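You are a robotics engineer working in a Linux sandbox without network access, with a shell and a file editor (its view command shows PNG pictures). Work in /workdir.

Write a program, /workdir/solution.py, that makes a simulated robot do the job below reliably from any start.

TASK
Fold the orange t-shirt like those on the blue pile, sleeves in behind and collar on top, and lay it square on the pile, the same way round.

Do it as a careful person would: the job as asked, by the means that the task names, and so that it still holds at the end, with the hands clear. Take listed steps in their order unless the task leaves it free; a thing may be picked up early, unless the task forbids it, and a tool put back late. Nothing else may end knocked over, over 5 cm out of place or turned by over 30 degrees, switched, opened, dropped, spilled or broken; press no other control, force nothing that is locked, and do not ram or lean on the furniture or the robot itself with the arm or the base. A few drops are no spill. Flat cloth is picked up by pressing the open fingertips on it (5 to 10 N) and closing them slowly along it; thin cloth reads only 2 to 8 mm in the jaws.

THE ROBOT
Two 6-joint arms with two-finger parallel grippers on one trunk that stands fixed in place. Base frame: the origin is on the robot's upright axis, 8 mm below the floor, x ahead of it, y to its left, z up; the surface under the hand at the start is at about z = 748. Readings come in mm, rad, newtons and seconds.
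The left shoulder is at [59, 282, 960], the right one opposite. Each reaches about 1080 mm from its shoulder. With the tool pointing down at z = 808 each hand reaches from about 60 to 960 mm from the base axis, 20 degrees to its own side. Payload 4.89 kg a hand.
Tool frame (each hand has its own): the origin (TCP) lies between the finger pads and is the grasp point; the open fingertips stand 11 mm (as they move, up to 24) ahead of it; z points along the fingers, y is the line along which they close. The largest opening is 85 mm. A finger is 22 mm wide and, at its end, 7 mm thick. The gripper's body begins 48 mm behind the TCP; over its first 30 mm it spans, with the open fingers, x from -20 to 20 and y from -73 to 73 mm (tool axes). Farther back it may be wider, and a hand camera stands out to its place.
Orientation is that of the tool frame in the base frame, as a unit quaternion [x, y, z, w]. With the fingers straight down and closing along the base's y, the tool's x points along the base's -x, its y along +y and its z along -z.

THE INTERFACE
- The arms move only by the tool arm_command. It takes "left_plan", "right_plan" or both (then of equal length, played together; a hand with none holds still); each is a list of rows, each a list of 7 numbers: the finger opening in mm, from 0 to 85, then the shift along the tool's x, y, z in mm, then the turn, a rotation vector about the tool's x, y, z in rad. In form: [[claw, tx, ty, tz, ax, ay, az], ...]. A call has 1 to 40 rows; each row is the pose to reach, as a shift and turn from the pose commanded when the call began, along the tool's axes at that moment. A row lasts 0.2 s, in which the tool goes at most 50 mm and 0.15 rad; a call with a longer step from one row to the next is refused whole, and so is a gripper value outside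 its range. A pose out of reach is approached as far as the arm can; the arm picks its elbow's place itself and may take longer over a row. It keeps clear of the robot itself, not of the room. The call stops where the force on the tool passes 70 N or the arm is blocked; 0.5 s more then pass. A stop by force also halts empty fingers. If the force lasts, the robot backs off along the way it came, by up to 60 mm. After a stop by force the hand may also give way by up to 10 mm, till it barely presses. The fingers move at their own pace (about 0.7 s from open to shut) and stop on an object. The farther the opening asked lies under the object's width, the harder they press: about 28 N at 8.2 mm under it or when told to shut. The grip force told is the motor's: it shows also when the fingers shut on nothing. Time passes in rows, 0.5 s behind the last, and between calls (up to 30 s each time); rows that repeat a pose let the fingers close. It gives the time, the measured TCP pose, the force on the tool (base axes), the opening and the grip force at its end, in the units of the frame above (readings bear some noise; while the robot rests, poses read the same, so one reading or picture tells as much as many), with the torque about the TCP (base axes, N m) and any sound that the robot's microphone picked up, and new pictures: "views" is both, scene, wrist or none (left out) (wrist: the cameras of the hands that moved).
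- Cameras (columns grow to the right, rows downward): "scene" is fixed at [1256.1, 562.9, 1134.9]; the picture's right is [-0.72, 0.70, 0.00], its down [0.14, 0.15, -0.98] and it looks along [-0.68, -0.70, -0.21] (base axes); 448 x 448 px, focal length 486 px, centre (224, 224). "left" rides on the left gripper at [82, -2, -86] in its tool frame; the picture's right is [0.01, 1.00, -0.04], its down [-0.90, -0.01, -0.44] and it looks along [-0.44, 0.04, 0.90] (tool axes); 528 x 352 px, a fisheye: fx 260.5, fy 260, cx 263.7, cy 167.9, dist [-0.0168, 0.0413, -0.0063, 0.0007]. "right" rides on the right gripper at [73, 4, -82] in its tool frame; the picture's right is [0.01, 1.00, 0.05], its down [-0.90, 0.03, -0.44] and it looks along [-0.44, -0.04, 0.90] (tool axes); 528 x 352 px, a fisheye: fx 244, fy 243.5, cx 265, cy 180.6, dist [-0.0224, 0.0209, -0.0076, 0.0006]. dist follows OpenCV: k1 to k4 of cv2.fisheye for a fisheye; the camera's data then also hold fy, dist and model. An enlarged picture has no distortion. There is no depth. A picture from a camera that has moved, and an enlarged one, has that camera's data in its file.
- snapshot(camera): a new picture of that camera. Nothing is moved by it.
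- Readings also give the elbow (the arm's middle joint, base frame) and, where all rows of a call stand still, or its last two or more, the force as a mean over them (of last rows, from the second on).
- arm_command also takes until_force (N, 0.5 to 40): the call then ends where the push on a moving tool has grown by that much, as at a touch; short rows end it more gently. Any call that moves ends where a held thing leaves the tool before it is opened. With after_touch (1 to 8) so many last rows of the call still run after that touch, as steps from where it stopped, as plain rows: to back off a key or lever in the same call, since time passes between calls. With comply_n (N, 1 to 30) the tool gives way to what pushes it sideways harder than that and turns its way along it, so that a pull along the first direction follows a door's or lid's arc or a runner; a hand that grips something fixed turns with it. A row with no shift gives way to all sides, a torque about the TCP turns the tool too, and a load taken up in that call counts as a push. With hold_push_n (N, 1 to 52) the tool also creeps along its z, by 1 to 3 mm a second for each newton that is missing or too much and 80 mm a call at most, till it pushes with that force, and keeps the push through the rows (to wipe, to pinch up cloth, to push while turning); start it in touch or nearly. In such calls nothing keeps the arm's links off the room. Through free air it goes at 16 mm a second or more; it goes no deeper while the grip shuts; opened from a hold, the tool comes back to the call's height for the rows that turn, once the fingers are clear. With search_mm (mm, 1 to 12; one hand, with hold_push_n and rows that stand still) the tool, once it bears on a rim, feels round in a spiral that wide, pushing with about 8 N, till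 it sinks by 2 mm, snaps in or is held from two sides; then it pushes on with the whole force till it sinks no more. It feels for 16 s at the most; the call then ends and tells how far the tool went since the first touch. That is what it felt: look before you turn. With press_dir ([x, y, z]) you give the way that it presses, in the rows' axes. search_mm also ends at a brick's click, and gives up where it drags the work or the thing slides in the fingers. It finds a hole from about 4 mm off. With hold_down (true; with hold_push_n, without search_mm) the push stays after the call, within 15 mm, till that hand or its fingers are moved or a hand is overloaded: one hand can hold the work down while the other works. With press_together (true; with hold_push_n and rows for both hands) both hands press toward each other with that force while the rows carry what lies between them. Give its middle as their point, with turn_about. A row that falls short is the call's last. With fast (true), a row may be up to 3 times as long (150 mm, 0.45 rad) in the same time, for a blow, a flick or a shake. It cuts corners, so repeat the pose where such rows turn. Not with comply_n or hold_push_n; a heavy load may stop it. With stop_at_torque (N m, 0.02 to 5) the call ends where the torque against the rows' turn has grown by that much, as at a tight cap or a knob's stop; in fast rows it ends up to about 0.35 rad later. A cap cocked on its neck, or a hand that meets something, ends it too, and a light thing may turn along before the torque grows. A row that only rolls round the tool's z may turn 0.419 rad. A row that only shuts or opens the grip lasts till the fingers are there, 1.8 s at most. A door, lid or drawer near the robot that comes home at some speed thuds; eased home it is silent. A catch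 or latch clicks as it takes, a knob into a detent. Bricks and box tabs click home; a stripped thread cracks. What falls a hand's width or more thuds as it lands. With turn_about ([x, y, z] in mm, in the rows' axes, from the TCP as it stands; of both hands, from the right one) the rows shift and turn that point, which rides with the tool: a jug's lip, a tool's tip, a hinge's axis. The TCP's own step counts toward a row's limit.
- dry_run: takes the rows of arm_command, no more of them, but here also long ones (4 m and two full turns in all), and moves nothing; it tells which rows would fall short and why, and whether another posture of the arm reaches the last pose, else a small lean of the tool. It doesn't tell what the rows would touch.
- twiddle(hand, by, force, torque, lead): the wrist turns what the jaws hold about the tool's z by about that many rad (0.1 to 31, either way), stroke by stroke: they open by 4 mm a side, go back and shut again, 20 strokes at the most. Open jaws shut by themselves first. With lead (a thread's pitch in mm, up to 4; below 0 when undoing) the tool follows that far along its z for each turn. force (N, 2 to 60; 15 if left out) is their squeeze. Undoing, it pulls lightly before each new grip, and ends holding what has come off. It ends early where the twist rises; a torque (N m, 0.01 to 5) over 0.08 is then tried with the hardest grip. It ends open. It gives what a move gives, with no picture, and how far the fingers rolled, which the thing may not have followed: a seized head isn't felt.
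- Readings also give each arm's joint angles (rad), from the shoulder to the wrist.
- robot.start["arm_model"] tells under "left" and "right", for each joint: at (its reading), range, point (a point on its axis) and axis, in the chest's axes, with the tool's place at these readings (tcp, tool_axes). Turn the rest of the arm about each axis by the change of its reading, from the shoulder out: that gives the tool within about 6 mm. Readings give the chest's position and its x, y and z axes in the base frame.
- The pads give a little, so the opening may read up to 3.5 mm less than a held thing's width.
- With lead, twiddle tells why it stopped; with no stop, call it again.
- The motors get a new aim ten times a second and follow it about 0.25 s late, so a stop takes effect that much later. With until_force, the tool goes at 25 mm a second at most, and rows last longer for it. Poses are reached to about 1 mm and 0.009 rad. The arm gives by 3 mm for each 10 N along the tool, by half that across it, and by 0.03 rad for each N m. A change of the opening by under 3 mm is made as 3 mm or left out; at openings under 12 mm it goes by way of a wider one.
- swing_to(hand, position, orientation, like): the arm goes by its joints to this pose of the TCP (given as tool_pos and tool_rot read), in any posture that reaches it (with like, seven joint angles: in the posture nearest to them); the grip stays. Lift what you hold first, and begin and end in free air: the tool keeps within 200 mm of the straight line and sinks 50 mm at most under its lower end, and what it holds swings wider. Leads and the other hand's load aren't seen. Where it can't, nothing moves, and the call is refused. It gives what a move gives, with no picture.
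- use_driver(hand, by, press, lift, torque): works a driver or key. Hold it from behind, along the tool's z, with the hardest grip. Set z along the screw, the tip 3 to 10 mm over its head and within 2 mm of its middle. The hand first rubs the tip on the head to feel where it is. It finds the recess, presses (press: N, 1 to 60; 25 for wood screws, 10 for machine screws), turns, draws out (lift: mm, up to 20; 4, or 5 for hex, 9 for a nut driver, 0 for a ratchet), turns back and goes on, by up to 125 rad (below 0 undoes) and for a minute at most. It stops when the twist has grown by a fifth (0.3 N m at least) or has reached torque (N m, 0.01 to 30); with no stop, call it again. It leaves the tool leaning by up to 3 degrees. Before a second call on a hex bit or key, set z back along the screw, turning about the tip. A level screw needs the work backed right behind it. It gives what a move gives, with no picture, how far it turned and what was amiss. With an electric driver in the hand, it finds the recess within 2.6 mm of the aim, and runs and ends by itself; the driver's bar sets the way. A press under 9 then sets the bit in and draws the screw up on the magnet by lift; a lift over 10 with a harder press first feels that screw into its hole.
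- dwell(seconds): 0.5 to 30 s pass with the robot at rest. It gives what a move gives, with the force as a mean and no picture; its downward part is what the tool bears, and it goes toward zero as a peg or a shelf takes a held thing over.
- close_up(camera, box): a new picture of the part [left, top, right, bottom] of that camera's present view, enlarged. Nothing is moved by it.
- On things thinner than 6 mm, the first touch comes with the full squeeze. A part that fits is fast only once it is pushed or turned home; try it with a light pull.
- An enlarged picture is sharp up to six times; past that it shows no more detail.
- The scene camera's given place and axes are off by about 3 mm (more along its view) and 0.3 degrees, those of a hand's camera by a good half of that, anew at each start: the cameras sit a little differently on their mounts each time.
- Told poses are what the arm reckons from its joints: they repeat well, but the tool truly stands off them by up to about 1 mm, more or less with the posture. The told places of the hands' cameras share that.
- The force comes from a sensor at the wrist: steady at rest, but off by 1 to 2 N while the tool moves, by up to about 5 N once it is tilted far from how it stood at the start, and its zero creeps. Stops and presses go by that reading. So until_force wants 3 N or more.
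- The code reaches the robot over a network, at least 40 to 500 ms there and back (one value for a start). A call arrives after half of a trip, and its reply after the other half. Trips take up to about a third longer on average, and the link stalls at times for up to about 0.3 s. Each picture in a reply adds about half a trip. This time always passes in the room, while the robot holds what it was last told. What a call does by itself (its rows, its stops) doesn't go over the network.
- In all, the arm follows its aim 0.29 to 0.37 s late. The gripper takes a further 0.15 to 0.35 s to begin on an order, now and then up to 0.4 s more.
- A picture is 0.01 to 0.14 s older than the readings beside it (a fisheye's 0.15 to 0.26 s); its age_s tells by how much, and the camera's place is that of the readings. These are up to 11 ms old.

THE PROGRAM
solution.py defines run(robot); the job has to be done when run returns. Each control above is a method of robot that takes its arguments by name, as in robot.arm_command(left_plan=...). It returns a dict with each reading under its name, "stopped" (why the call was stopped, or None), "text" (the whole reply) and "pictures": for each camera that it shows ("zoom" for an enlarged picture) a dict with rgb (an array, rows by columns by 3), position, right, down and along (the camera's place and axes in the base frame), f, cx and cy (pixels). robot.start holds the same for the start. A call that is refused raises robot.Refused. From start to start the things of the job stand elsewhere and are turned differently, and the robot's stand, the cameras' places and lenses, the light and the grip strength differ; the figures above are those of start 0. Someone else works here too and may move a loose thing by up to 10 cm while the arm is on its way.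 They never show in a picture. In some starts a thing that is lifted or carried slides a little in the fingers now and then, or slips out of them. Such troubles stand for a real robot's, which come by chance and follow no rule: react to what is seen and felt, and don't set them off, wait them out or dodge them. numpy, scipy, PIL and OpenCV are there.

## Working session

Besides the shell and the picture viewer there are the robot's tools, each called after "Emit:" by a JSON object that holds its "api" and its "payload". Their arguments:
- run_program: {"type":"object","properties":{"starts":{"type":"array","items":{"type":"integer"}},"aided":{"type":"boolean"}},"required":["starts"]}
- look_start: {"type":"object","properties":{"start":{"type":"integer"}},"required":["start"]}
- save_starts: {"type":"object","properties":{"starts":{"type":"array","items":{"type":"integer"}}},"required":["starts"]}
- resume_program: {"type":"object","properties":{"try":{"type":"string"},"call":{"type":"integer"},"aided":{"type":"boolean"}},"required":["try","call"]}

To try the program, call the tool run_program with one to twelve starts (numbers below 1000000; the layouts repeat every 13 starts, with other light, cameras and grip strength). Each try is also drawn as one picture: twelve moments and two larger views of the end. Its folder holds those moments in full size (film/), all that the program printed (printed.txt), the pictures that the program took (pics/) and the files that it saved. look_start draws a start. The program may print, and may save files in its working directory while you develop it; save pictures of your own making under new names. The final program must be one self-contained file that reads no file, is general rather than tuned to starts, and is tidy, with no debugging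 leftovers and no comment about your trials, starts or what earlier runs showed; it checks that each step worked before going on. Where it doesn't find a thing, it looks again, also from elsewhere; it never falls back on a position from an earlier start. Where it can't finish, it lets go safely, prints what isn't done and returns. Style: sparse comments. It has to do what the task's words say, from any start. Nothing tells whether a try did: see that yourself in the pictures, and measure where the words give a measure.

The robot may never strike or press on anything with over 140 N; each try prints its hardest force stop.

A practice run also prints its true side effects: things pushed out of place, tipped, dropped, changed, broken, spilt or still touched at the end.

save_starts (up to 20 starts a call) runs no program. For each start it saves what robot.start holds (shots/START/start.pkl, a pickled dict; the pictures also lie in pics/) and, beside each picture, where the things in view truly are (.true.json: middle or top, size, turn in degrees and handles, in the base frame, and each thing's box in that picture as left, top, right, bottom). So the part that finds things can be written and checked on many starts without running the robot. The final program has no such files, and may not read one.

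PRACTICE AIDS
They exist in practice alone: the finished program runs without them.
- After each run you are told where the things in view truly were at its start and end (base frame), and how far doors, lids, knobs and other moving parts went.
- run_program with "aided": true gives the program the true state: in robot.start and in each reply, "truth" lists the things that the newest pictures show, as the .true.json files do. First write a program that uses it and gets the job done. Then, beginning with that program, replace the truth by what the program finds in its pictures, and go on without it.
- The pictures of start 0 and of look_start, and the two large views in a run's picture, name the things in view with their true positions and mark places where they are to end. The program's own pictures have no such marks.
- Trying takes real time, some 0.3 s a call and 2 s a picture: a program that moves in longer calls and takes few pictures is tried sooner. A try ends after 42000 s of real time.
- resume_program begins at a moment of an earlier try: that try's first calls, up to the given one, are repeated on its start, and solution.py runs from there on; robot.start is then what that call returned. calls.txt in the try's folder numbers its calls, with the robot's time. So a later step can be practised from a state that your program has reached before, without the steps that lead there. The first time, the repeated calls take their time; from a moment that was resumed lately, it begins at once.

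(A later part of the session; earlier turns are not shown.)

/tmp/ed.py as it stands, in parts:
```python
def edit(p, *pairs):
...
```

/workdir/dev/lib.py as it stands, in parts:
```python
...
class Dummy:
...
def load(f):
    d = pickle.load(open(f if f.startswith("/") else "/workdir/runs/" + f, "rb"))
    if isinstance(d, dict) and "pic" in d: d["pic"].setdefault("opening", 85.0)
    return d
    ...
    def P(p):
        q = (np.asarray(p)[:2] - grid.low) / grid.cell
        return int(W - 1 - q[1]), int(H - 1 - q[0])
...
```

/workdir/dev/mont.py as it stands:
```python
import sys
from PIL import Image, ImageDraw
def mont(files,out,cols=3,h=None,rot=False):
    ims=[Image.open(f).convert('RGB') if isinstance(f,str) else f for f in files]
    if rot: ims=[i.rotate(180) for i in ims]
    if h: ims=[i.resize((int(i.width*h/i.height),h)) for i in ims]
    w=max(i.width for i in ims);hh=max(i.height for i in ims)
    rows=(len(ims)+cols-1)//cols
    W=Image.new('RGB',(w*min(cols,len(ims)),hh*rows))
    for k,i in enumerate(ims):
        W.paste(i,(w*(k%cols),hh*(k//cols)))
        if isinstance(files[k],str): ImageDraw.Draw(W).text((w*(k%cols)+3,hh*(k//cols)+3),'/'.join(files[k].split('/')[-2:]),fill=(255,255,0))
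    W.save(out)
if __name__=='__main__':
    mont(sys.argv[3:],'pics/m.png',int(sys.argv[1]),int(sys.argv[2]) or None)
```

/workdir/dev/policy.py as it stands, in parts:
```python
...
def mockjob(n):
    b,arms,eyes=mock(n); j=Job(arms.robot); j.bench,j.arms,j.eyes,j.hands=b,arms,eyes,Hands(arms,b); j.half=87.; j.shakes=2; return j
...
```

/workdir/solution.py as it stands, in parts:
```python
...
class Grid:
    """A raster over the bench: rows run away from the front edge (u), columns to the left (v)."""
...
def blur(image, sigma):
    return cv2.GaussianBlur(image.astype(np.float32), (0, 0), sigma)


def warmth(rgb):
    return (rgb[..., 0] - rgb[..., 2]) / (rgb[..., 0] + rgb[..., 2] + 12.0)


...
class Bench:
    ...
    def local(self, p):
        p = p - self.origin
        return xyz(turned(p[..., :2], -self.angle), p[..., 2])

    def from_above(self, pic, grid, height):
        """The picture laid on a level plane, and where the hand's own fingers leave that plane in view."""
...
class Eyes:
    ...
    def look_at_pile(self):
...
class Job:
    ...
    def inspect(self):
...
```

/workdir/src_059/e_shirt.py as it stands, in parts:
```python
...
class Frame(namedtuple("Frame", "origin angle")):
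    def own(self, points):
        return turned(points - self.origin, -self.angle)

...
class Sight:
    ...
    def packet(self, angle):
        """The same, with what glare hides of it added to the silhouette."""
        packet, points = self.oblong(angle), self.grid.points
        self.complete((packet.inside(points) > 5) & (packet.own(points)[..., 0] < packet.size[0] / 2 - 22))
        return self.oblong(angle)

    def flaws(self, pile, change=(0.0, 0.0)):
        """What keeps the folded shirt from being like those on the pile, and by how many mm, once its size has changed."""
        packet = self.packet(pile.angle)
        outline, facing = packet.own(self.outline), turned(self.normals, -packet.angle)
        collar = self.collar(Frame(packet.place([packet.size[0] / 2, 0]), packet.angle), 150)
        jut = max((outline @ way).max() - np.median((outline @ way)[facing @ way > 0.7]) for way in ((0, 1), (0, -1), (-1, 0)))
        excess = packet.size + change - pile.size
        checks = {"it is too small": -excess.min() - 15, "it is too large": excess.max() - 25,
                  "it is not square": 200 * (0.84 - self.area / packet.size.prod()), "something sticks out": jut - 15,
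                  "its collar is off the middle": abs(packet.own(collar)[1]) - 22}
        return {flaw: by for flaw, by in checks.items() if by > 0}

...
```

```bash
cd /workdir/dev; python3 - <<'E'
from ed import edit
edit('e_shirt.py',('abs(packet.own(collar)[1]) - 22}','abs(packet.own(collar)[1]) - 18 - change[1]}'))
E
cd ..; N="range(13)" python3 dev/ideal.py | cut -c1-140
cat > /tmp/i.py <<'E'
import sys,os; sys.argv=['','none']
exec(open('/workdir/dev/policy.py').read())
final=lambda *a:None
for r,k in ((4005,56),(4009,50),(4015,274),(4015,50),(4006,54),(4014,61)):
    d=f'060_start{r}'; j=mockjob(r%13); b=j.bench; P=lambda n:load(glob.glob(f'/workdir/runs/{d}/p{n:03d}_*')[0])['pic']
    n=max(n for n in range(7,k) if 380<b.local(P(n)['tcp'])[2]<460 and blur(warmth(b.from_above(P(n),Grid(b.pile.middle-20,b.pile.middle+20,1.),40.)[0]),5)[20,20]<0)
    j.eyes.robot=type('R',(),{'dwell':lambda s,**k:0})(); j.eyes.picture=lambda *a:P(n); Eyes.look_at_pile(j.eyes)
    it=iter((k,k+1)); j.eyes.picture=lambda *a:P(next(it)); act=[]; j.start_over=lambda *a:act.append('redo'); j.hands.tuck=lambda *a:act.append('tuck'); j.tucks=int(k==50 or k==54)
    j.inspect(); print(r,k,act,j.step and j.step.__name__,{a:round(v) for a,v in j.flaws.items()})
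E
python3 /tmp/i.py; ./fin.sh; python3 dev/unused.py; awk 'length>128' solution.py | wc -l
```

```text
0 50.0 2h[ -4. 119.]0 side 2h[ -4. -31.]0 side pat 1h[ 46. -31.]0 half 288 pat 1h[-181.    8.]0 stack [-0. -0.][0.  0.2] pat 19
1 20.0 side 2h[ 25. -80.]0 side pat half 273 pat 1h[-188.  -40.]0 stack [ 0.1 -0.3][0.1 0.1] pat 17
2 50.0 side side pat half 213 pat stack [ 0.3 -0. ][0.3 0.2] pat 10
3 38.0 side 2h[ 25. 188.]0 side pat half 168 pat stack [ 0. -0.][ 0. -0.] pat 12
4 48.0 side 2h[  25. -102.]0 side pat half 183 pat 1h[-128.  -78.]7 stack [ 0. -0.][ 0. -0.] pat 16
5 -34.0 side 2h[25. 66.]0 side pat half 168 pat stack [ 0. -0.][ 0. -0.] pat 11
6 10.0 side 2h[ 1. 58.]5 side pat 2h[37. 94.]5 half 168 pat stack [ 0. -0.][ 0. -0.] pat 15
7 -6.0 side 2h[ 25. 169.]0 side pat half 168 pat stack [ 0. -0.][ 0. -0.] pat 11
8 58.0 side 2h[ 25. 233.]0 side pat half 168 pat stack [ 0. -0.][ 0. -0.] pat 12
9 38.0 side 2h[ 32. -90.]7 side pat half 243 pat 1h[-170.  -92.]7 stack [ 0.  -0.3][0.1 0. ] pat 17
10 72.0 side 2h[-14. -78.]9 side pat 1h[ 36. -71.]9 half 243 pat 1h[-146.  -33.]2 stack [ 0. -0.][ 0. -0.] pat 20
11 50.0 side side pat half 168 pat stack [ 0. -0.][0.  0.2] pat 11
12 -26.0 2h[-10. -61.]0 side 2h[-1. 98.]-9 side pat 2h[ 45. 118.]-9 half 198 pat stack [ 0. -0.][ 0. -0.] pat 16
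4005 56 ['redo'] inspect {'it lies askew': 11}
4009 50 ['redo'] inspect {'its collar is off the middle': 4}
4015 274 [] None {}
4015 50 ['tuck'] inspect {}
4006 54 ['redo'] inspect {'a sleeve hangs out': 20}
4014 61 [] None {}
1727 solution.py
once: [] []
unused defs: ['run'] set()
0
```

```bash
cd /workdir; rm -rf src_061; cp -r src src_061; cp solution.py final_061.py.txt
```

```text
(no output)
```

Emit:
{"api": "run_program", "payload": {"starts": [5005,5006,5007,5008,5009,5010,5011,5012,5014,5015,5016,5017]}}

```text
start 5005: the program ran to its end; ended at 448 s after 167 calls; force stops 0; side effects: none; picture: runs/061_start5005/film.png
truly, at the start (base frame, mm): orange t-shirt middle [906.0, -282.0, 774.0], its own corners (two of the hem, then the upper outer ends) [[920.0, -295.0, 749.0], [911.0, -229.0, 749.0], [904.0, -187.0, 753.0], [938.0, -375.0, 749.0]], the middle of its top edge [950.0, -176.0, 749.0], 24% lying open; shade ring middle [767.0, 145.0, 757.0], turned 34.0 degrees; enamel shade middle [840.0, 265.0, 761.0], turned -52.0 degrees; shade ring middle [874.0, 114.0, 757.0], turned -17.0 degrees; enamel shade middle [890.0, 436.0, 761.0], turned -10.0 degrees; shade ring middle [999.0, 124.0, 757.0], turned -46.0 degrees; folded blue t-shirt middle [751.0, -605.0, 779.0], turned -101.0 degrees
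truly, at the end (base frame, mm): orange t-shirt middle [740.0, -605.0, 802.0], its own corners (two of the hem, then the upper outer ends) [[830.0, -593.0, 804.0], [807.0, -651.0, 798.0], [782.0, -576.0, 810.0], [744.0, -594.0, 794.0]], the middle of its top edge [855.0, -634.0, 792.0], 27% lying open
Done: the folded shirt lies square on the pile.

start 5006: the program ran to its end; ended at 874 s after 287 calls; force stops 0; side effects: none; picture: runs/061_start5006/film.png
truly, at the start (base frame, mm): orange t-shirt middle [824.0, -248.0, 760.0], its own corners (two of the hem, then the upper outer ends) [[830.0, -265.0, 736.0], [851.0, -202.0, 736.0], [864.0, -162.0, 740.0], [811.0, -346.0, 736.0]], the middle of its top edge [910.0, -172.0, 736.0], 24% lying open; folded blue t-shirt middle [590.0, -539.0, 766.0], turned -130.0 degrees; folded blue t-shirt middle [593.0, -552.0, 745.0], turned -133.0 degrees
truly, at the end (base frame, mm): orange t-shirt middle [575.0, -540.0, 789.0], its own corners (two of the hem, then the upper outer ends) [[660.0, -571.0, 780.0], [550.0, -622.0, 784.0], [514.0, -585.0, 800.0], [561.0, -586.0, 794.0]], the middle of its top edge [655.0, -614.0, 778.0], 27% lying open; folded blue t-shirt middle [590.0, -539.0, 766.0], turned -130.0 degrees; folded blue t-shirt middle [593.0, -552.0, 745.0], turned -133.0 degrees
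Done: the folded shirt lies square on the pile.

start 5007: the program ran to its end; ended at 451 s after 159 calls; force stops 0; side effects: none; picture: runs/061_start5007/film.png
truly, at the start (base frame, mm): orange t-shirt middle [771.0, 229.0, 768.0], its own corners (two of the hem, then the upper outer ends) [[789.0, 233.0, 744.0], [730.0, 263.0, 744.0], [692.0, 282.0, 748.0], [866.0, 203.0, 743.0]], the middle of its top edge [708.0, 326.0, 744.0], 24% lying open; shade ring middle [449.0, 487.0, 751.0], turned 21.0 degrees; shade ring middle [575.0, 554.0, 751.0], turned 86.0 degrees; enamel shade middle [468.0, 665.0, 756.0], turned 78.0 degrees; shade ring middle [629.0, 621.0, 751.0], turned 16.0 degrees
truly, at the end (base frame, mm): orange t-shirt middle [947.0, -54.0, 796.0], its own corners (two of the hem, then the upper outer ends) [[1002.0, 17.0, 791.0], [1022.0, -42.0, 800.0], [951.0, -11.0, 797.0], [984.0, -70.0, 793.0]], the middle of its top edge [1042.0, -3.0, 786.0], 27% lying open; shade ring middle [449.0, 487.0, 751.0], turned 21.0 degrees; shade ring middle [575.0, 554.0, 751.0], turned 86.0 degrees; enamel shade middle [468.0, 665.0, 756.0], turned 78.0 degrees; shade ring middle [629.0, 621.0, 751.0], turned 16.0 degrees
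Done: the folded shirt lies square on the pile.

start 5008: the program ran to its end; ended at 449 s after 169 calls; force stops 0; side effects: none; picture: runs/061_start5008/film.png
truly, at the start (base frame, mm): orange t-shirt middle [759.0, 43.0, 773.0], its own corners (two of the hem, then the upper outer ends) [[778.0, 43.0, 748.0], [728.0, 87.0, 748.0], [695.0, 114.0, 752.0], [845.0, -5.0, 748.0]], the middle of its top edge [722.0, 152.0, 748.0], 24% lying open; folded blue t-shirt middle [845.0, -293.0, 778.0], turned -78.0 degrees; folded blue t-shirt middle [857.0, -299.0, 757.0], turned -81.0 degrees; shade ring middle [565.0, 413.0, 756.0], turned 20.0 degrees; shade ring middle [687.0, 388.0, 756.0], turned -22.0 degrees; enamel shade middle [648.0, 552.0, 760.0], turned 16.0 degrees; shade ring middle [801.0, 478.0, 756.0], turned -45.0 degrees
truly, at the end (base frame, mm): orange t-shirt middle [832.0, -303.0, 800.0], its own corners (two of the hem, then the upper outer ends) [[897.0, -259.0, 798.0], [908.0, -315.0, 797.0], [873.0, -254.0, 800.0], [879.0, -346.0, 803.0]], the middle of its top edge [945.0, -277.0, 791.0], 29% lying open; shade ring middle [565.0, 413.0, 756.0], turned 20.0 degrees; enamel shade middle [648.0, 552.0, 760.0], turned 16.0 degrees; shade ring middle [687.0, 388.0, 756.0], turned -22.0 degrees
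Done: the folded shirt lies square on the pile.

start 5009: the program ran to its end; ended at 519 s after 178 calls; force stops 0; side effects: none; picture: runs/061_start5009/film.png
truly, at the start (base frame, mm): orange t-shirt middle [850.0, -173.0, 771.0], its own corners (two of the hem, then the upper outer ends) [[869.0, -177.0, 747.0], [829.0, -124.0, 747.0], [803.0, -90.0, 751.0], [924.0, -239.0, 746.0]], the middle of its top edge [838.0, -58.0, 747.0], 24% lying open; folded blue t-shirt middle [742.0, -498.0, 777.0], turned -95.0 degrees; shade ring middle [703.0, 231.0, 754.0], turned 40.0 degrees; folded blue t-shirt middle [752.0, -506.0, 755.0], turned -97.0 degrees; shade ring middle [776.0, 200.0, 754.0], turned -41.0 degrees; enamel shade middle [780.0, 347.0, 758.0], turned 40.0 degrees
truly, at the end (base frame, mm): orange t-shirt middle [732.0, -499.0, 800.0], its own corners (two of the hem, then the upper outer ends) [[813.0, -491.0, 797.0], [798.0, -531.0, 795.0], [779.0, -472.0, 808.0], [734.0, -463.0, 796.0]], the middle of its top edge [850.0, -514.0, 798.0], 27% lying open
Done: the folded shirt lies square on the pile.

start 5010: the program ran to its end; ended at 403 s after 147 calls; force stops 0; side effects: none; picture: runs/061_start5010/film.png
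truly, at the start (base frame, mm): orange t-shirt middle [846.0, -219.0, 767.0], its own corners (two of the hem, then the upper outer ends) [[856.0, -235.0, 742.0], [865.0, -169.0, 743.0], [870.0, -127.0, 747.0], [853.0, -317.0, 742.0]], the middle of its top edge [917.0, -128.0, 743.0], 24% lying open; folded blue t-shirt middle [679.0, -598.0, 772.0], turned -103.0 degrees; folded blue t-shirt middle [688.0, -608.0, 751.0], turned -106.0 degrees; shade ring middle [749.0, 100.0, 750.0], turned -4.0 degrees
truly, at the end (base frame, mm): orange t-shirt middle [671.0, -600.0, 794.0], its own corners (two of the hem, then the upper outer ends) [[750.0, -603.0, 793.0], [741.0, -653.0, 794.0], [685.0, -654.0, 792.0], [684.0, -650.0, 805.0]], the middle of its top edge [781.0, -636.0, 784.0], 27% lying open; folded blue t-shirt middle [679.0, -598.0, 772.0], turned -103.0 degrees
Done: the folded shirt lies square on the pile.

start 5011: the program ran to its end; ended at 398 s after 139 calls; force stops 0; side effects: none; picture: runs/061_start5011/film.png
truly, at the start (base frame, mm): orange t-shirt middle [749.0, 13.0, 767.0], its own corners (two of the hem, then the upper outer ends) [[763.0, 0.0, 743.0], [752.0, 66.0, 743.0], [744.0, 107.0, 747.0], [785.0, -79.0, 742.0]], the middle of its top edge [789.0, 120.0, 743.0], 24% lying open; folded blue t-shirt middle [714.0, -375.0, 773.0], turned -98.0 degrees; folded blue t-shirt middle [724.0, -384.0, 751.0], turned -100.0 degrees; shade ring middle [713.0, 406.0, 750.0], turned 23.0 degrees; shade ring middle [788.0, 353.0, 750.0], turned 18.0 degrees; shade ring middle [863.0, 375.0, 750.0], turned 17.0 degrees; enamel shade middle [790.0, 490.0, 755.0], turned -9.0 degrees
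truly, at the end (base frame, mm): orange t-shirt middle [709.0, -376.0, 795.0], its own corners (two of the hem, then the upper outer ends) [[804.0, -348.0, 793.0], [777.0, -423.0, 794.0], [760.0, -344.0, 795.0], [707.0, -413.0, 794.0]], the middle of its top edge [820.0, -397.0, 786.0], 28% lying open; folded blue t-shirt middle [714.0, -375.0, 773.0], turned -98.0 degrees
Done: the folded shirt lies square on the pile.

start 5012: the program ran to its end; ended at 465 s after 157 calls; force stops 0; side effects: none; picture: runs/061_start5012/film.png
truly, at the start (base frame, mm): orange t-shirt middle [786.0, 75.0, 775.0], its own corners (two of the hem, then the upper outer ends) [[804.0, 70.0, 750.0], [767.0, 125.0, 750.0], [742.0, 159.0, 754.0], [857.0, 6.0, 750.0]], the middle of its top edge [778.0, 190.0, 750.0], 24% lying open; shade ring middle [641.0, 442.0, 758.0], turned -38.0 degrees; shade ring middle [721.0, 385.0, 758.0], turned 4.0 degrees; enamel shade middle [697.0, 543.0, 762.0], turned 50.0 degrees; folded blue t-shirt middle [834.0, -314.0, 780.0], turned -82.0 degrees; shade ring middle [827.0, 419.0, 758.0], turned 1.0 degrees; folded blue t-shirt middle [845.0, -321.0, 759.0], turned -85.0 degrees; enamel shade middle [683.0, 705.0, 762.0], turned 16.0 degrees
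truly, at the end (base frame, mm): orange t-shirt middle [820.0, -326.0, 802.0], its own corners (two of the hem, then the upper outer ends) [[895.0, -294.0, 798.0], [899.0, -368.0, 800.0], [851.0, -282.0, 800.0], [865.0, -376.0, 804.0]], the middle of its top edge [936.0, -290.0, 795.0], 28% lying open; shade ring middle [641.0, 442.0, 758.0], turned -38.0 degrees; enamel shade middle [697.0, 543.0, 762.0], turned 50.0 degrees
Done: the folded shirt lies square on the pile.

start 5014: the program ran to its end; ended at 513 s after 185 calls; force stops 0; side effects: none; picture: runs/061_start5014/film.png
truly, at the start (base frame, mm): orange t-shirt middle [767.0, 367.0, 761.0], its own corners (two of the hem, then the upper outer ends) [[786.0, 367.0, 736.0], [734.0, 408.0, 736.0], [700.0, 434.0, 740.0], [856.0, 323.0, 736.0]], the middle of its top edge [725.0, 474.0, 736.0], 24% lying open; shade ring middle [439.0, 594.0, 744.0], turned -26.0 degrees; shade ring middle [506.0, 643.0, 744.0], turned 59.0 degrees; shade ring middle [564.0, 694.0, 744.0], turned 1.0 degrees; enamel shade middle [376.0, 749.0, 748.0], turned 24.0 degrees; folded blue t-shirt middle [900.0, 48.0, 766.0], turned -58.0 degrees
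truly, at the end (base frame, mm): orange t-shirt middle [885.0, 46.0, 789.0], its own corners (two of the hem, then the upper outer ends) [[944.0, 109.0, 785.0], [965.0, 44.0, 785.0], [878.0, 118.0, 791.0], [908.0, 54.0, 781.0]], the middle of its top edge [987.0, 107.0, 785.0], 27% lying open; shade ring middle [439.0, 594.0, 744.0], turned -26.0 degrees; shade ring middle [506.0, 643.0, 744.0], turned 59.0 degrees; shade ring middle [564.0, 694.0, 744.0], turned 1.0 degrees; enamel shade middle [376.0, 749.0, 748.0], turned 24.0 degrees
Done: the folded shirt lies square on the pile.

start 5015: the program ran to its end; ended at 763 s after 276 calls; force stops 0; side effects: none; picture: runs/061_start5015/film.png
truly, at the start (base frame, mm): orange t-shirt middle [835.0, -235.0, 774.0], its own corners (two of the hem, then the upper outer ends) [[853.0, -242.0, 750.0], [819.0, -184.0, 750.0], [797.0, -148.0, 754.0], [902.0, -308.0, 749.0]], the middle of its top edge [834.0, -120.0, 750.0], 24% lying open; folded blue t-shirt middle [763.0, -537.0, 780.0], turned -100.0 degrees; shade ring middle [776.0, 228.0, 757.0], turned -3.0 degrees; folded blue t-shirt middle [772.0, -547.0, 758.0], turned -103.0 degrees; shade ring middle [865.0, 158.0, 757.0], turned -7.0 degrees
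truly, at the end (base frame, mm): orange t-shirt middle [745.0, -543.0, 802.0], its own corners (two of the hem, then the upper outer ends) [[832.0, -528.0, 797.0], [811.0, -569.0, 799.0], [789.0, -553.0, 801.0], [742.0, -615.0, 798.0]], the middle of its top edge [849.0, -573.0, 792.0], 25% lying open
Done: the folded shirt lies square on the pile.

start 5016: the program ran to its end; ended at 448 s after 156 calls; force stops 0; side effects: none; picture: runs/061_start5016/film.png
truly, at the start (base frame, mm): orange t-shirt middle [828.0, -228.0, 756.0], its own corners (two of the hem, then the upper outer ends) [[847.0, -231.0, 731.0], [801.0, -182.0, 732.0], [772.0, -152.0, 736.0], [909.0, -286.0, 731.0]], the middle of its top edge [802.0, -116.0, 732.0], 24% lying open; shade ring middle [672.0, 166.0, 739.0], turned 30.0 degrees; folded blue t-shirt middle [739.0, -555.0, 761.0], turned -92.0 degrees; shade ring middle [749.0, 166.0, 739.0], turned 0.0 degrees; folded blue t-shirt middle [750.0, -563.0, 740.0], turned -95.0 degrees; enamel shade middle [738.0, 314.0, 743.0], turned -4.0 degrees
truly, at the end (base frame, mm): orange t-shirt middle [733.0, -560.0, 784.0], its own corners (two of the hem, then the upper outer ends) [[813.0, -543.0, 780.0], [804.0, -597.0, 783.0], [741.0, -619.0, 781.0], [765.0, -623.0, 788.0]], the middle of its top edge [853.0, -561.0, 774.0], 26% lying open; enamel shade middle [695.0, 473.0, 743.0], turned -17.0 degrees
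Done: the folded shirt lies square on the pile.

start 5017: the program ran to its end; ended at 526 s after 178 calls; force stops 0; side effects: none; picture: runs/061_start5017/film.png
truly, at the start (base frame, mm): orange t-shirt middle [913.0, -241.0, 761.0], its own corners (two of the hem, then the upper outer ends) [[928.0, -253.0, 737.0], [914.0, -187.0, 737.0], [905.0, -146.0, 741.0], [951.0, -332.0, 736.0]], the middle of its top edge [950.0, -132.0, 737.0], 24% lying open; shade ring middle [720.0, 101.0, 744.0], turned -57.0 degrees; shade ring middle [838.0, 65.0, 744.0], turned -21.0 degrees
truly, at the end (base frame, mm): orange t-shirt middle [736.0, -622.0, 790.0], its own corners (two of the hem, then the upper outer ends) [[801.0, -631.0, 785.0], [797.0, -683.0, 786.0], [778.0, -581.0, 787.0], [767.0, -690.0, 792.0]], the middle of its top edge [853.0, -647.0, 781.0], 27% lying open
Done: the folded shirt lies square on the pile.
```

```bash
cd /workdir && cmp solution.py final_061.py.txt && timeout 560 python3 dev/take.py '061_*' && python3 dev/piles.py '061_*' 230
```

```text
5005 52 pile [219, 184] size [226, 185] far/left [6, 1] near/right [4, 2] turn -2 {}
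5006 84 pile [219, 185] size [224, 198] far/left [12, 9] near/right [3, 15] turn -6 {}
5006 86 pile [219, 185] size [228, 196] far/left [11, -3] near/right [3, 15] turn -4 {}
5007 48 pile [216, 182] size [224, 192] far/left [7, 8] near/right [1, 3] turn -1 {}
5008 53 pile [219, 185] size [229, 198] far/left [1, 3] near/right [9, 10] turn 1 {}
5009 53 pile [219, 184] size [229, 191] far/left [6, 5] near/right [5, 14] turn -6 {}
5009 55 pile [219, 184] size [229, 188] far/left [7, 6] near/right [4, 7] turn -5 {}
5010 44 pile [219, 184] size [226, 189] far/left [9, 2] near/right [0, 8] turn -3 {}
5011 44 pile [219, 185] size [219, 193] far/left [8, 6] near/right [-3, 8] turn -4 {}
5012 48 pile [219, 186] size [235, 191] far/left [6, -3] near/right [11, 9] turn 3 {}
5014 57 pile [220, 182] size [235, 193] far/left [8, 9] near/right [9, 3] turn 1 {}
5015 84 pile [219, 184] size [226, 189] far/left [4, -4] near/right [4, 9] turn -1 {}
5016 44 pile [218, 184] size [230, 186] far/left [12, -4] near/right [-1, 7] turn -1 {}
5016 46 pile [218, 184] size [229, 180] far/left [13, -4] near/right [-2, -1] turn 0 {}
5017 52 pile [218, 184] size [228, 183] far/left [10, 4] near/right [5, 9] turn -5 {}
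5017 54 pile [218, 184] size [228, 180] far/left [8, -7] near/right [5, 9] turn -4 {}
```

View /workdir/pics/m.png

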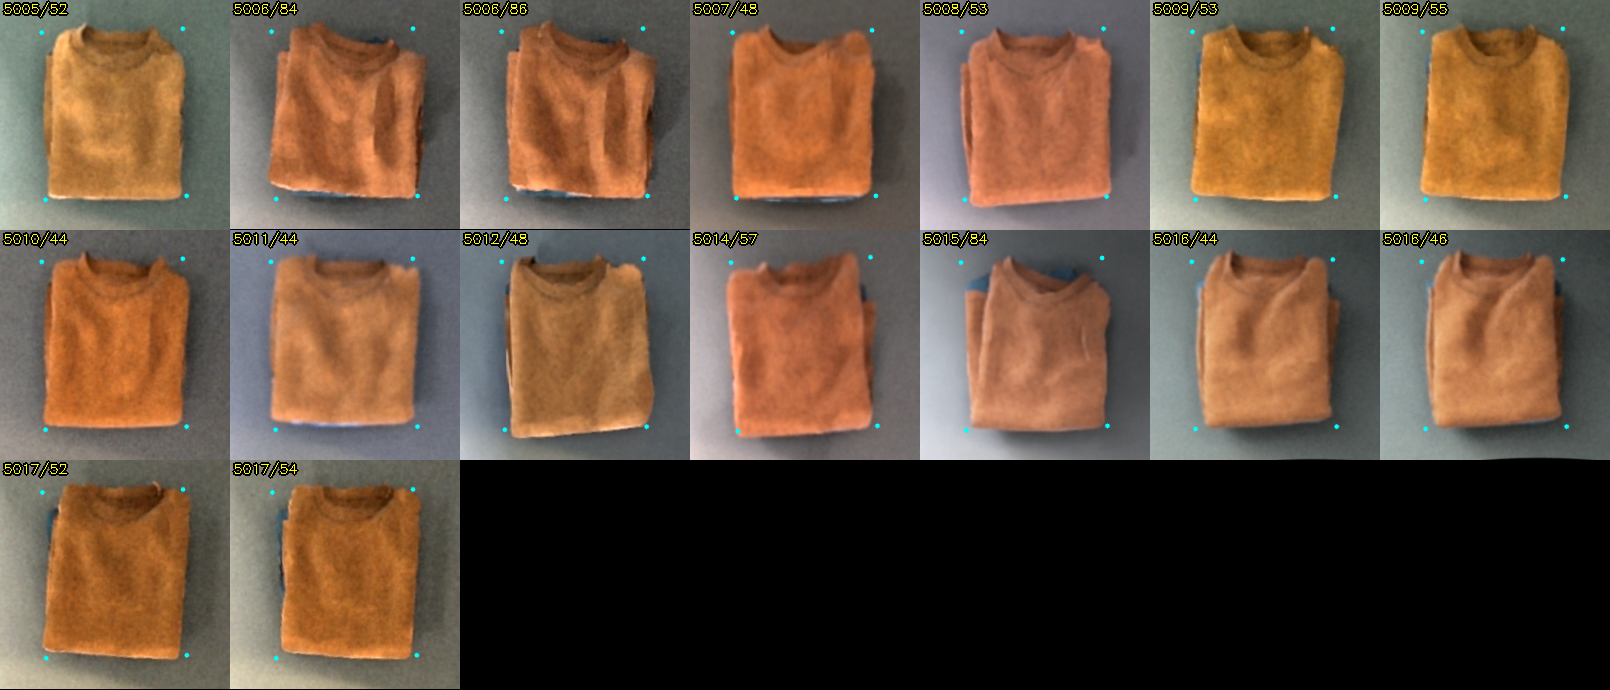

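```bash
cd /workdir && cat dev/droops.py dev/endviews.py | head -90; ls -d */061_* 2>/dev/null
```

```text
# droops.py RUNPAT px [last]: side looks of final-build runs
exec(open('/workdir/dev/lib.py').read())
import os
T=[]; PX=int(sys.argv[2]); I=lambda x:np.round(x).astype(int).tolist()
for d in [d for p in sys.argv[1].split(',') for d in sorted(glob.glob('/workdir/runs/'+p))]:
    b,arms=setup(d.split('/')[-1]); fs=sorted(glob.glob(d+'/p[0-9]*.pkl')); top=None; mine=[]; res=[]
    eyes=Eyes(type('R',(),{'dwell':lambda s,**k:0})(),arms,b); arms.move=lambda *a,**k:True; eyes.post=lambda *a:None
    for k,f in enumerate(fs):
        if '_z' in f or k<6: continue
        p=load(f)['pic']; t=b.local(p['tcp']); g=Grid(b.pile.middle-260,b.pile.middle+260,1.0)
        if 380<t[2]<460:
            rgb,seen=b.from_above(p,g,b.pile.height-5)
            if blur(warmth(rgb),9)[260,260]<0:
                b.pile=fit_oblong(g.outline(patch(-blur(warmth(rgb),1),seen&(g.points[...,0]>0),1.0,0.5)),b.pile.height); top=None
            else: top=Eyes.silhouette(g,[b.from_above(p,g,b.pile.height+18)])
        elif top and 225<t[2]<290:
            eyes.picture=lambda *a:p; v=eyes.droop(top); res.append((k+1,round(v))); st=range(-80,61,10)
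            s=Eyes.silhouette(g,[b.from_above(p,g,b.pile.height)])
            df=s.edges(b.pile,st)[1]-top.edges(b.pile,st)[1]; os.environ.get("V") and print("  ",d[-4:],k+1,round(v),*I(df),"| local",I(np.sort(df)[-2]-np.percentile(df,25)),"bulge",I((lambda e:(e[3:-3]-(e[:-6]+e[6:])/2).max())(s.edges(b.pile,st)[1])),"step",I((lambda e:(e[2:]-e[:-2]).max())(s.edges(b.pile,st)[1])))
            g=Grid(b.pile.middle+[-130,-60],b.pile.middle+[130,200],1.0); im=b.from_above(p,g,b.pile.height)[0]
            mine.append(draw(im,g,[(s.outline[::2],(255,0,255),1),(top.outline[::3],(0,255,0),1)],f"{d.split('start')[1]}/{k+1} {v:.0f}",PX))
    print(d.split('start')[1],res); T+=mine[-1:] if len(sys.argv)>3 else mine
mont(T,'/workdir/pics/m.png',min(1600//PX,len(T)))
import sys,glob
from PIL import Image, ImageDraw
sys.path.insert(0,'/workdir/dev')
from mont import mont
ims=[]
for pat in sys.argv[2:]:
  for f in sorted(glob.glob('/workdir/runs/'+pat+'/film.png')):
    i=Image.open(f).convert('RGB').crop((120,600,1260,1000))
    ImageDraw.Draw(i).text((3,2),f[14:-9],fill=(255,255,0)); ims.append(i)
mont(ims,'/workdir/pics/m.png',int(sys.argv[1]))
runs/061_start5005
runs/061_start5006
runs/061_start5007
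runs/061_start5008
runs/061_start5009
runs/061_start5010
runs/061_start5011
runs/061_start5012
runs/061_start5014
runs/061_start5015
runs/061_start5016
runs/061_start5017
```

```bash
cd /workdir && python3 dev/droops.py '061_*' 260 last && cp pics/m.png pics/m_droop061.png && python3 dev/endviews.py 1 061_start5006 061_start5015 061_start5017 && cp pics/m.png pics/m_end061a.png
```

```text
5005 [(53, -15)]
5006 [(85, -10), (87, -11)]
5007 [(49, -4)]
5008 [(54, -11)]
5009 [(54, -18), (56, -18)]
5010 [(45, -8)]
5011 [(45, -11)]
5012 [(49, -18)]
5014 [(58, -21)]
5015 [(85, -14)]
5016 [(45, 1), (47, 1)]
5017 [(53, -1), (55, -11)]
```

View /workdir/pics/m_droop061.png

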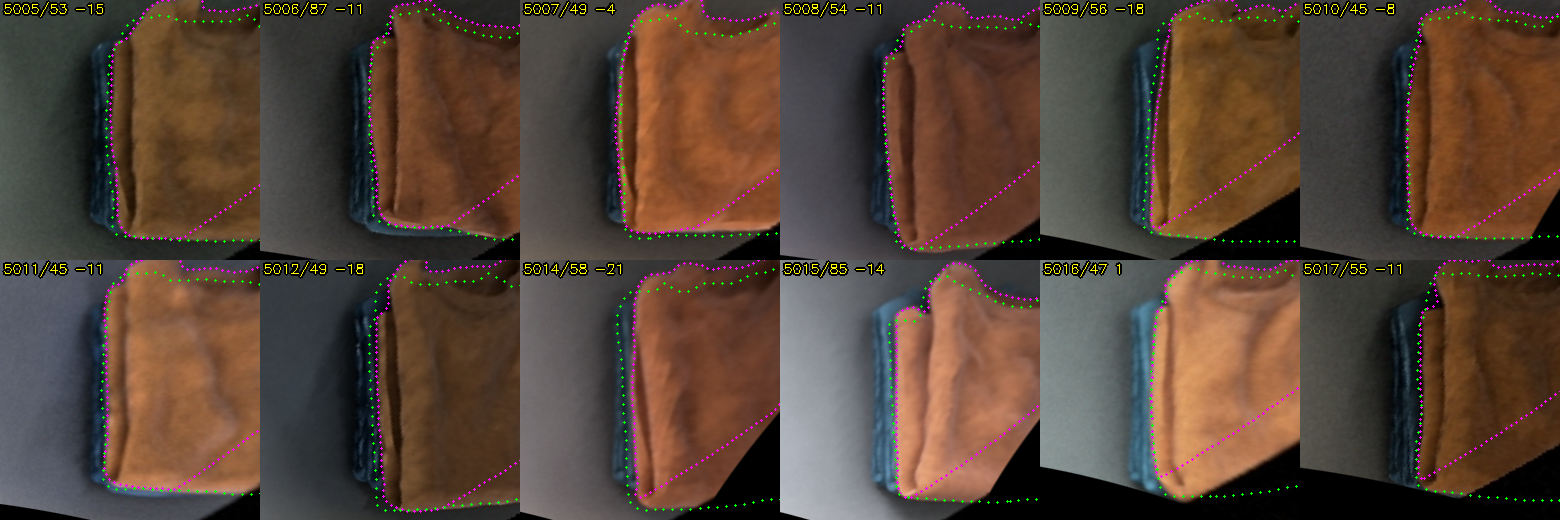

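View /workdir/pics/m_end061a.png

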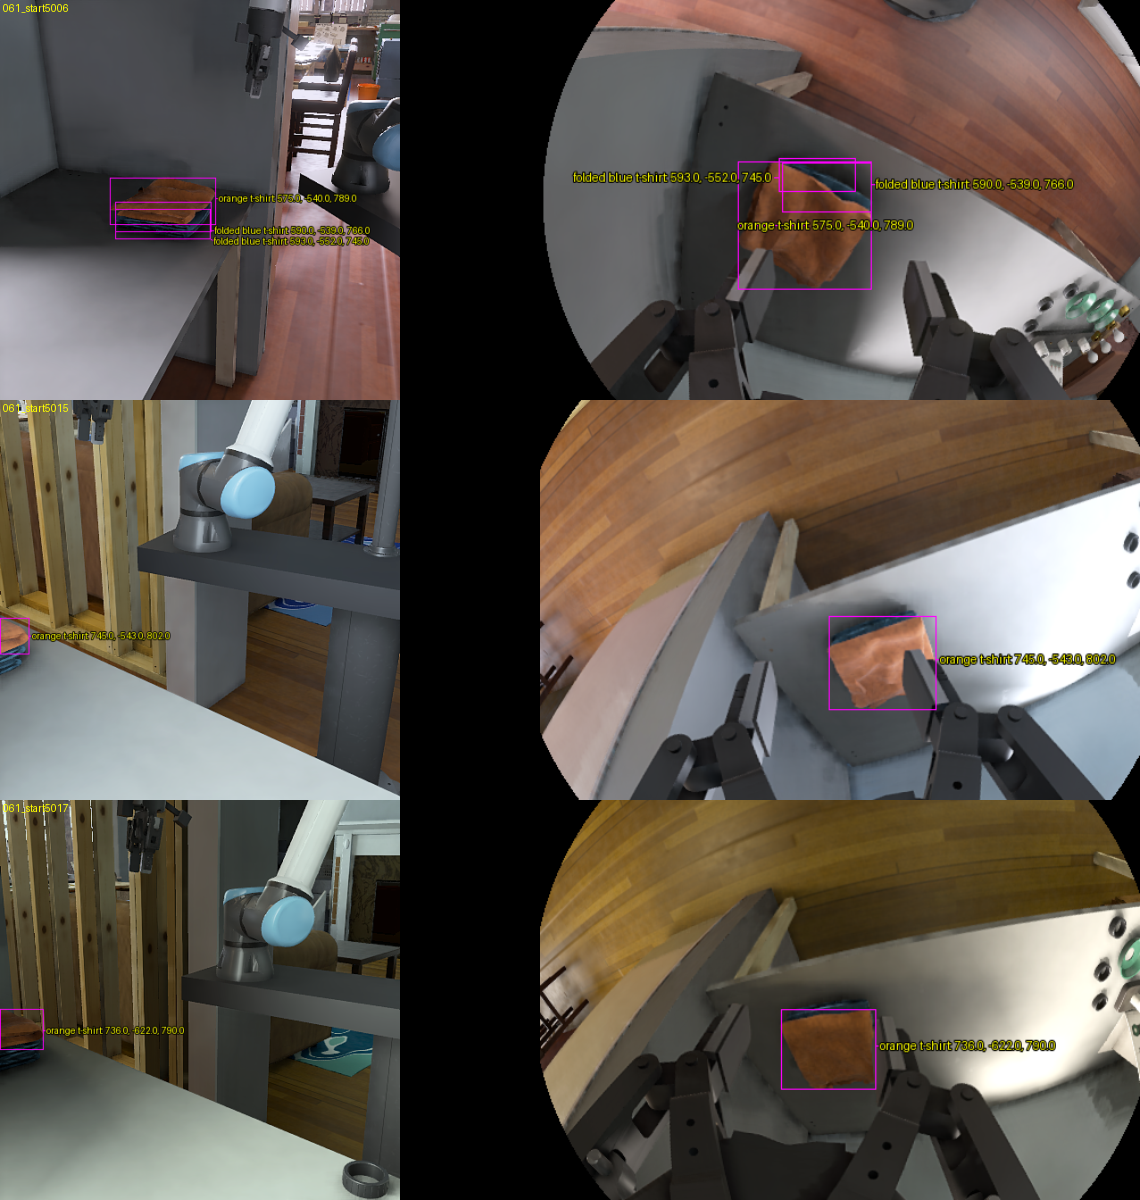

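```bash
cd /workdir && cat dev/piles.py; ls runs/061_start5006 | head -20; for s in 5006 5015; do echo == $s; cat runs/061_start$s/printed.txt | tail -20; done; ls; python3 dev/piles.py '061_start5006,061_start5015' 520 && cp pics/m.png pics/m_big061.png
```

```text
# piles.py RUNPAT : each look at the shirt on the pile, measured against the pile as seen before
exec(open('/workdir/dev/lib.py').read())
T=[]; PX=int(sys.argv[2]) if len(sys.argv)>2 else 215
for d in [d for p in sys.argv[1].split(',') for d in sorted(glob.glob('/workdir/runs/'+p))]:
    b,_=setup(d.split('/')[-1]); fs=sorted(glob.glob(d+'/p[0-9]*.pkl'))
    for k,f in enumerate(fs):
        if '_z' in f or k<6: continue
        p=load(f)['pic']; t=b.local(p['tcp'])
        if not 380<t[2]<460: continue
        g=Grid(b.pile.middle-260,b.pile.middle+260,1.0); rgb,seen=b.from_above(p,g,b.pile.height-5)
        if blur(warmth(rgb),9)[260,260]<0:
            b.pile=fit_oblong(g.outline(patch(-blur(warmth(rgb),1),seen&(g.points[...,0]>0),1.0,0.5)),b.pile.height); continue
        s=Eyes.silhouette(g,[b.from_above(p,g,b.pile.height+18)]); o=b.pile.own(s.outline); ob=s.oblong(b.pile.angle); I=lambda x:np.round(x).astype(int).tolist()
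        print(d.split('start')[1],k+1,'pile',I(b.pile.size),'size',I(ob.size),'far/left',I(o.max(0)-b.pile.size/2),'near/right',I(-o.min(0)-b.pile.size/2),'turn',I(np.degrees(wrap(ob.angle-b.pile.angle))),{a:I(v) for a,v in s.flaws(b.pile).items()})
        g=Grid(b.pile.middle-150,b.pile.middle+150,1.0); im=b.from_above(p,g,b.pile.height+18)[0]; im*=min(2,200/np.percentile(im[...,0],90))
        T.append(draw(im,g,[(b.pile.place(b.pile.size/2*[(1,1),(1,-1),(-1,1),(-1,-1)]),(0,255,255),3)],f"{d.split('start')[1]}/{k+1}",PX))
mont(T,'/workdir/pics/m.png',min(7,len(T)))
bench.pkl
calls.txt
film
film.png
look012.pkl
look016.pkl
look020.pkl
look024.pkl
look028.pkl
look032.pkl
look036.pkl
look040.pkl
look044.pkl
look048.pkl
look052.pkl
look056.pkl
look060.pkl
look064.pkl
look068.pkl
look072.pkl
== 5006
Done: the folded shirt lies square on the pile.
== 5015
Done: the folded shirt lies square on the pile.
dev
fin.sh
final_044.py.txt
final_051.py.txt
final_058.py.txt
final_059.py.txt
final_061.py.txt
lg.sh
mk.sh
mv.sh
pics
runs
shots
solution.py
sp.sh
src
src_036
src_037
src_041
src_043
src_044
src_050
src_051
src_053
src_058
src_059
src_061
st.sh
start0
5006 84 pile [219, 185] size [224, 198] far/left [12, 9] near/right [3, 15] turn -6 {}
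5006 86 pile [219, 185] size [228, 196] far/left [11, -3] near/right [3, 15] turn -4 {}
5015 84 pile [219, 184] size [226, 189] far/left [4, -4] near/right [4, 9] turn -1 {}
```

```bash
cd /workdir && python3 dev/looks.py 8 200 '061_start5006' && cp pics/m.png pics/m_looks5006.png; python3 dev/looks.py 8 200 '061_start5015' && cp pics/m.png pics/m_looks5015.png
```

```text
(no output)
```

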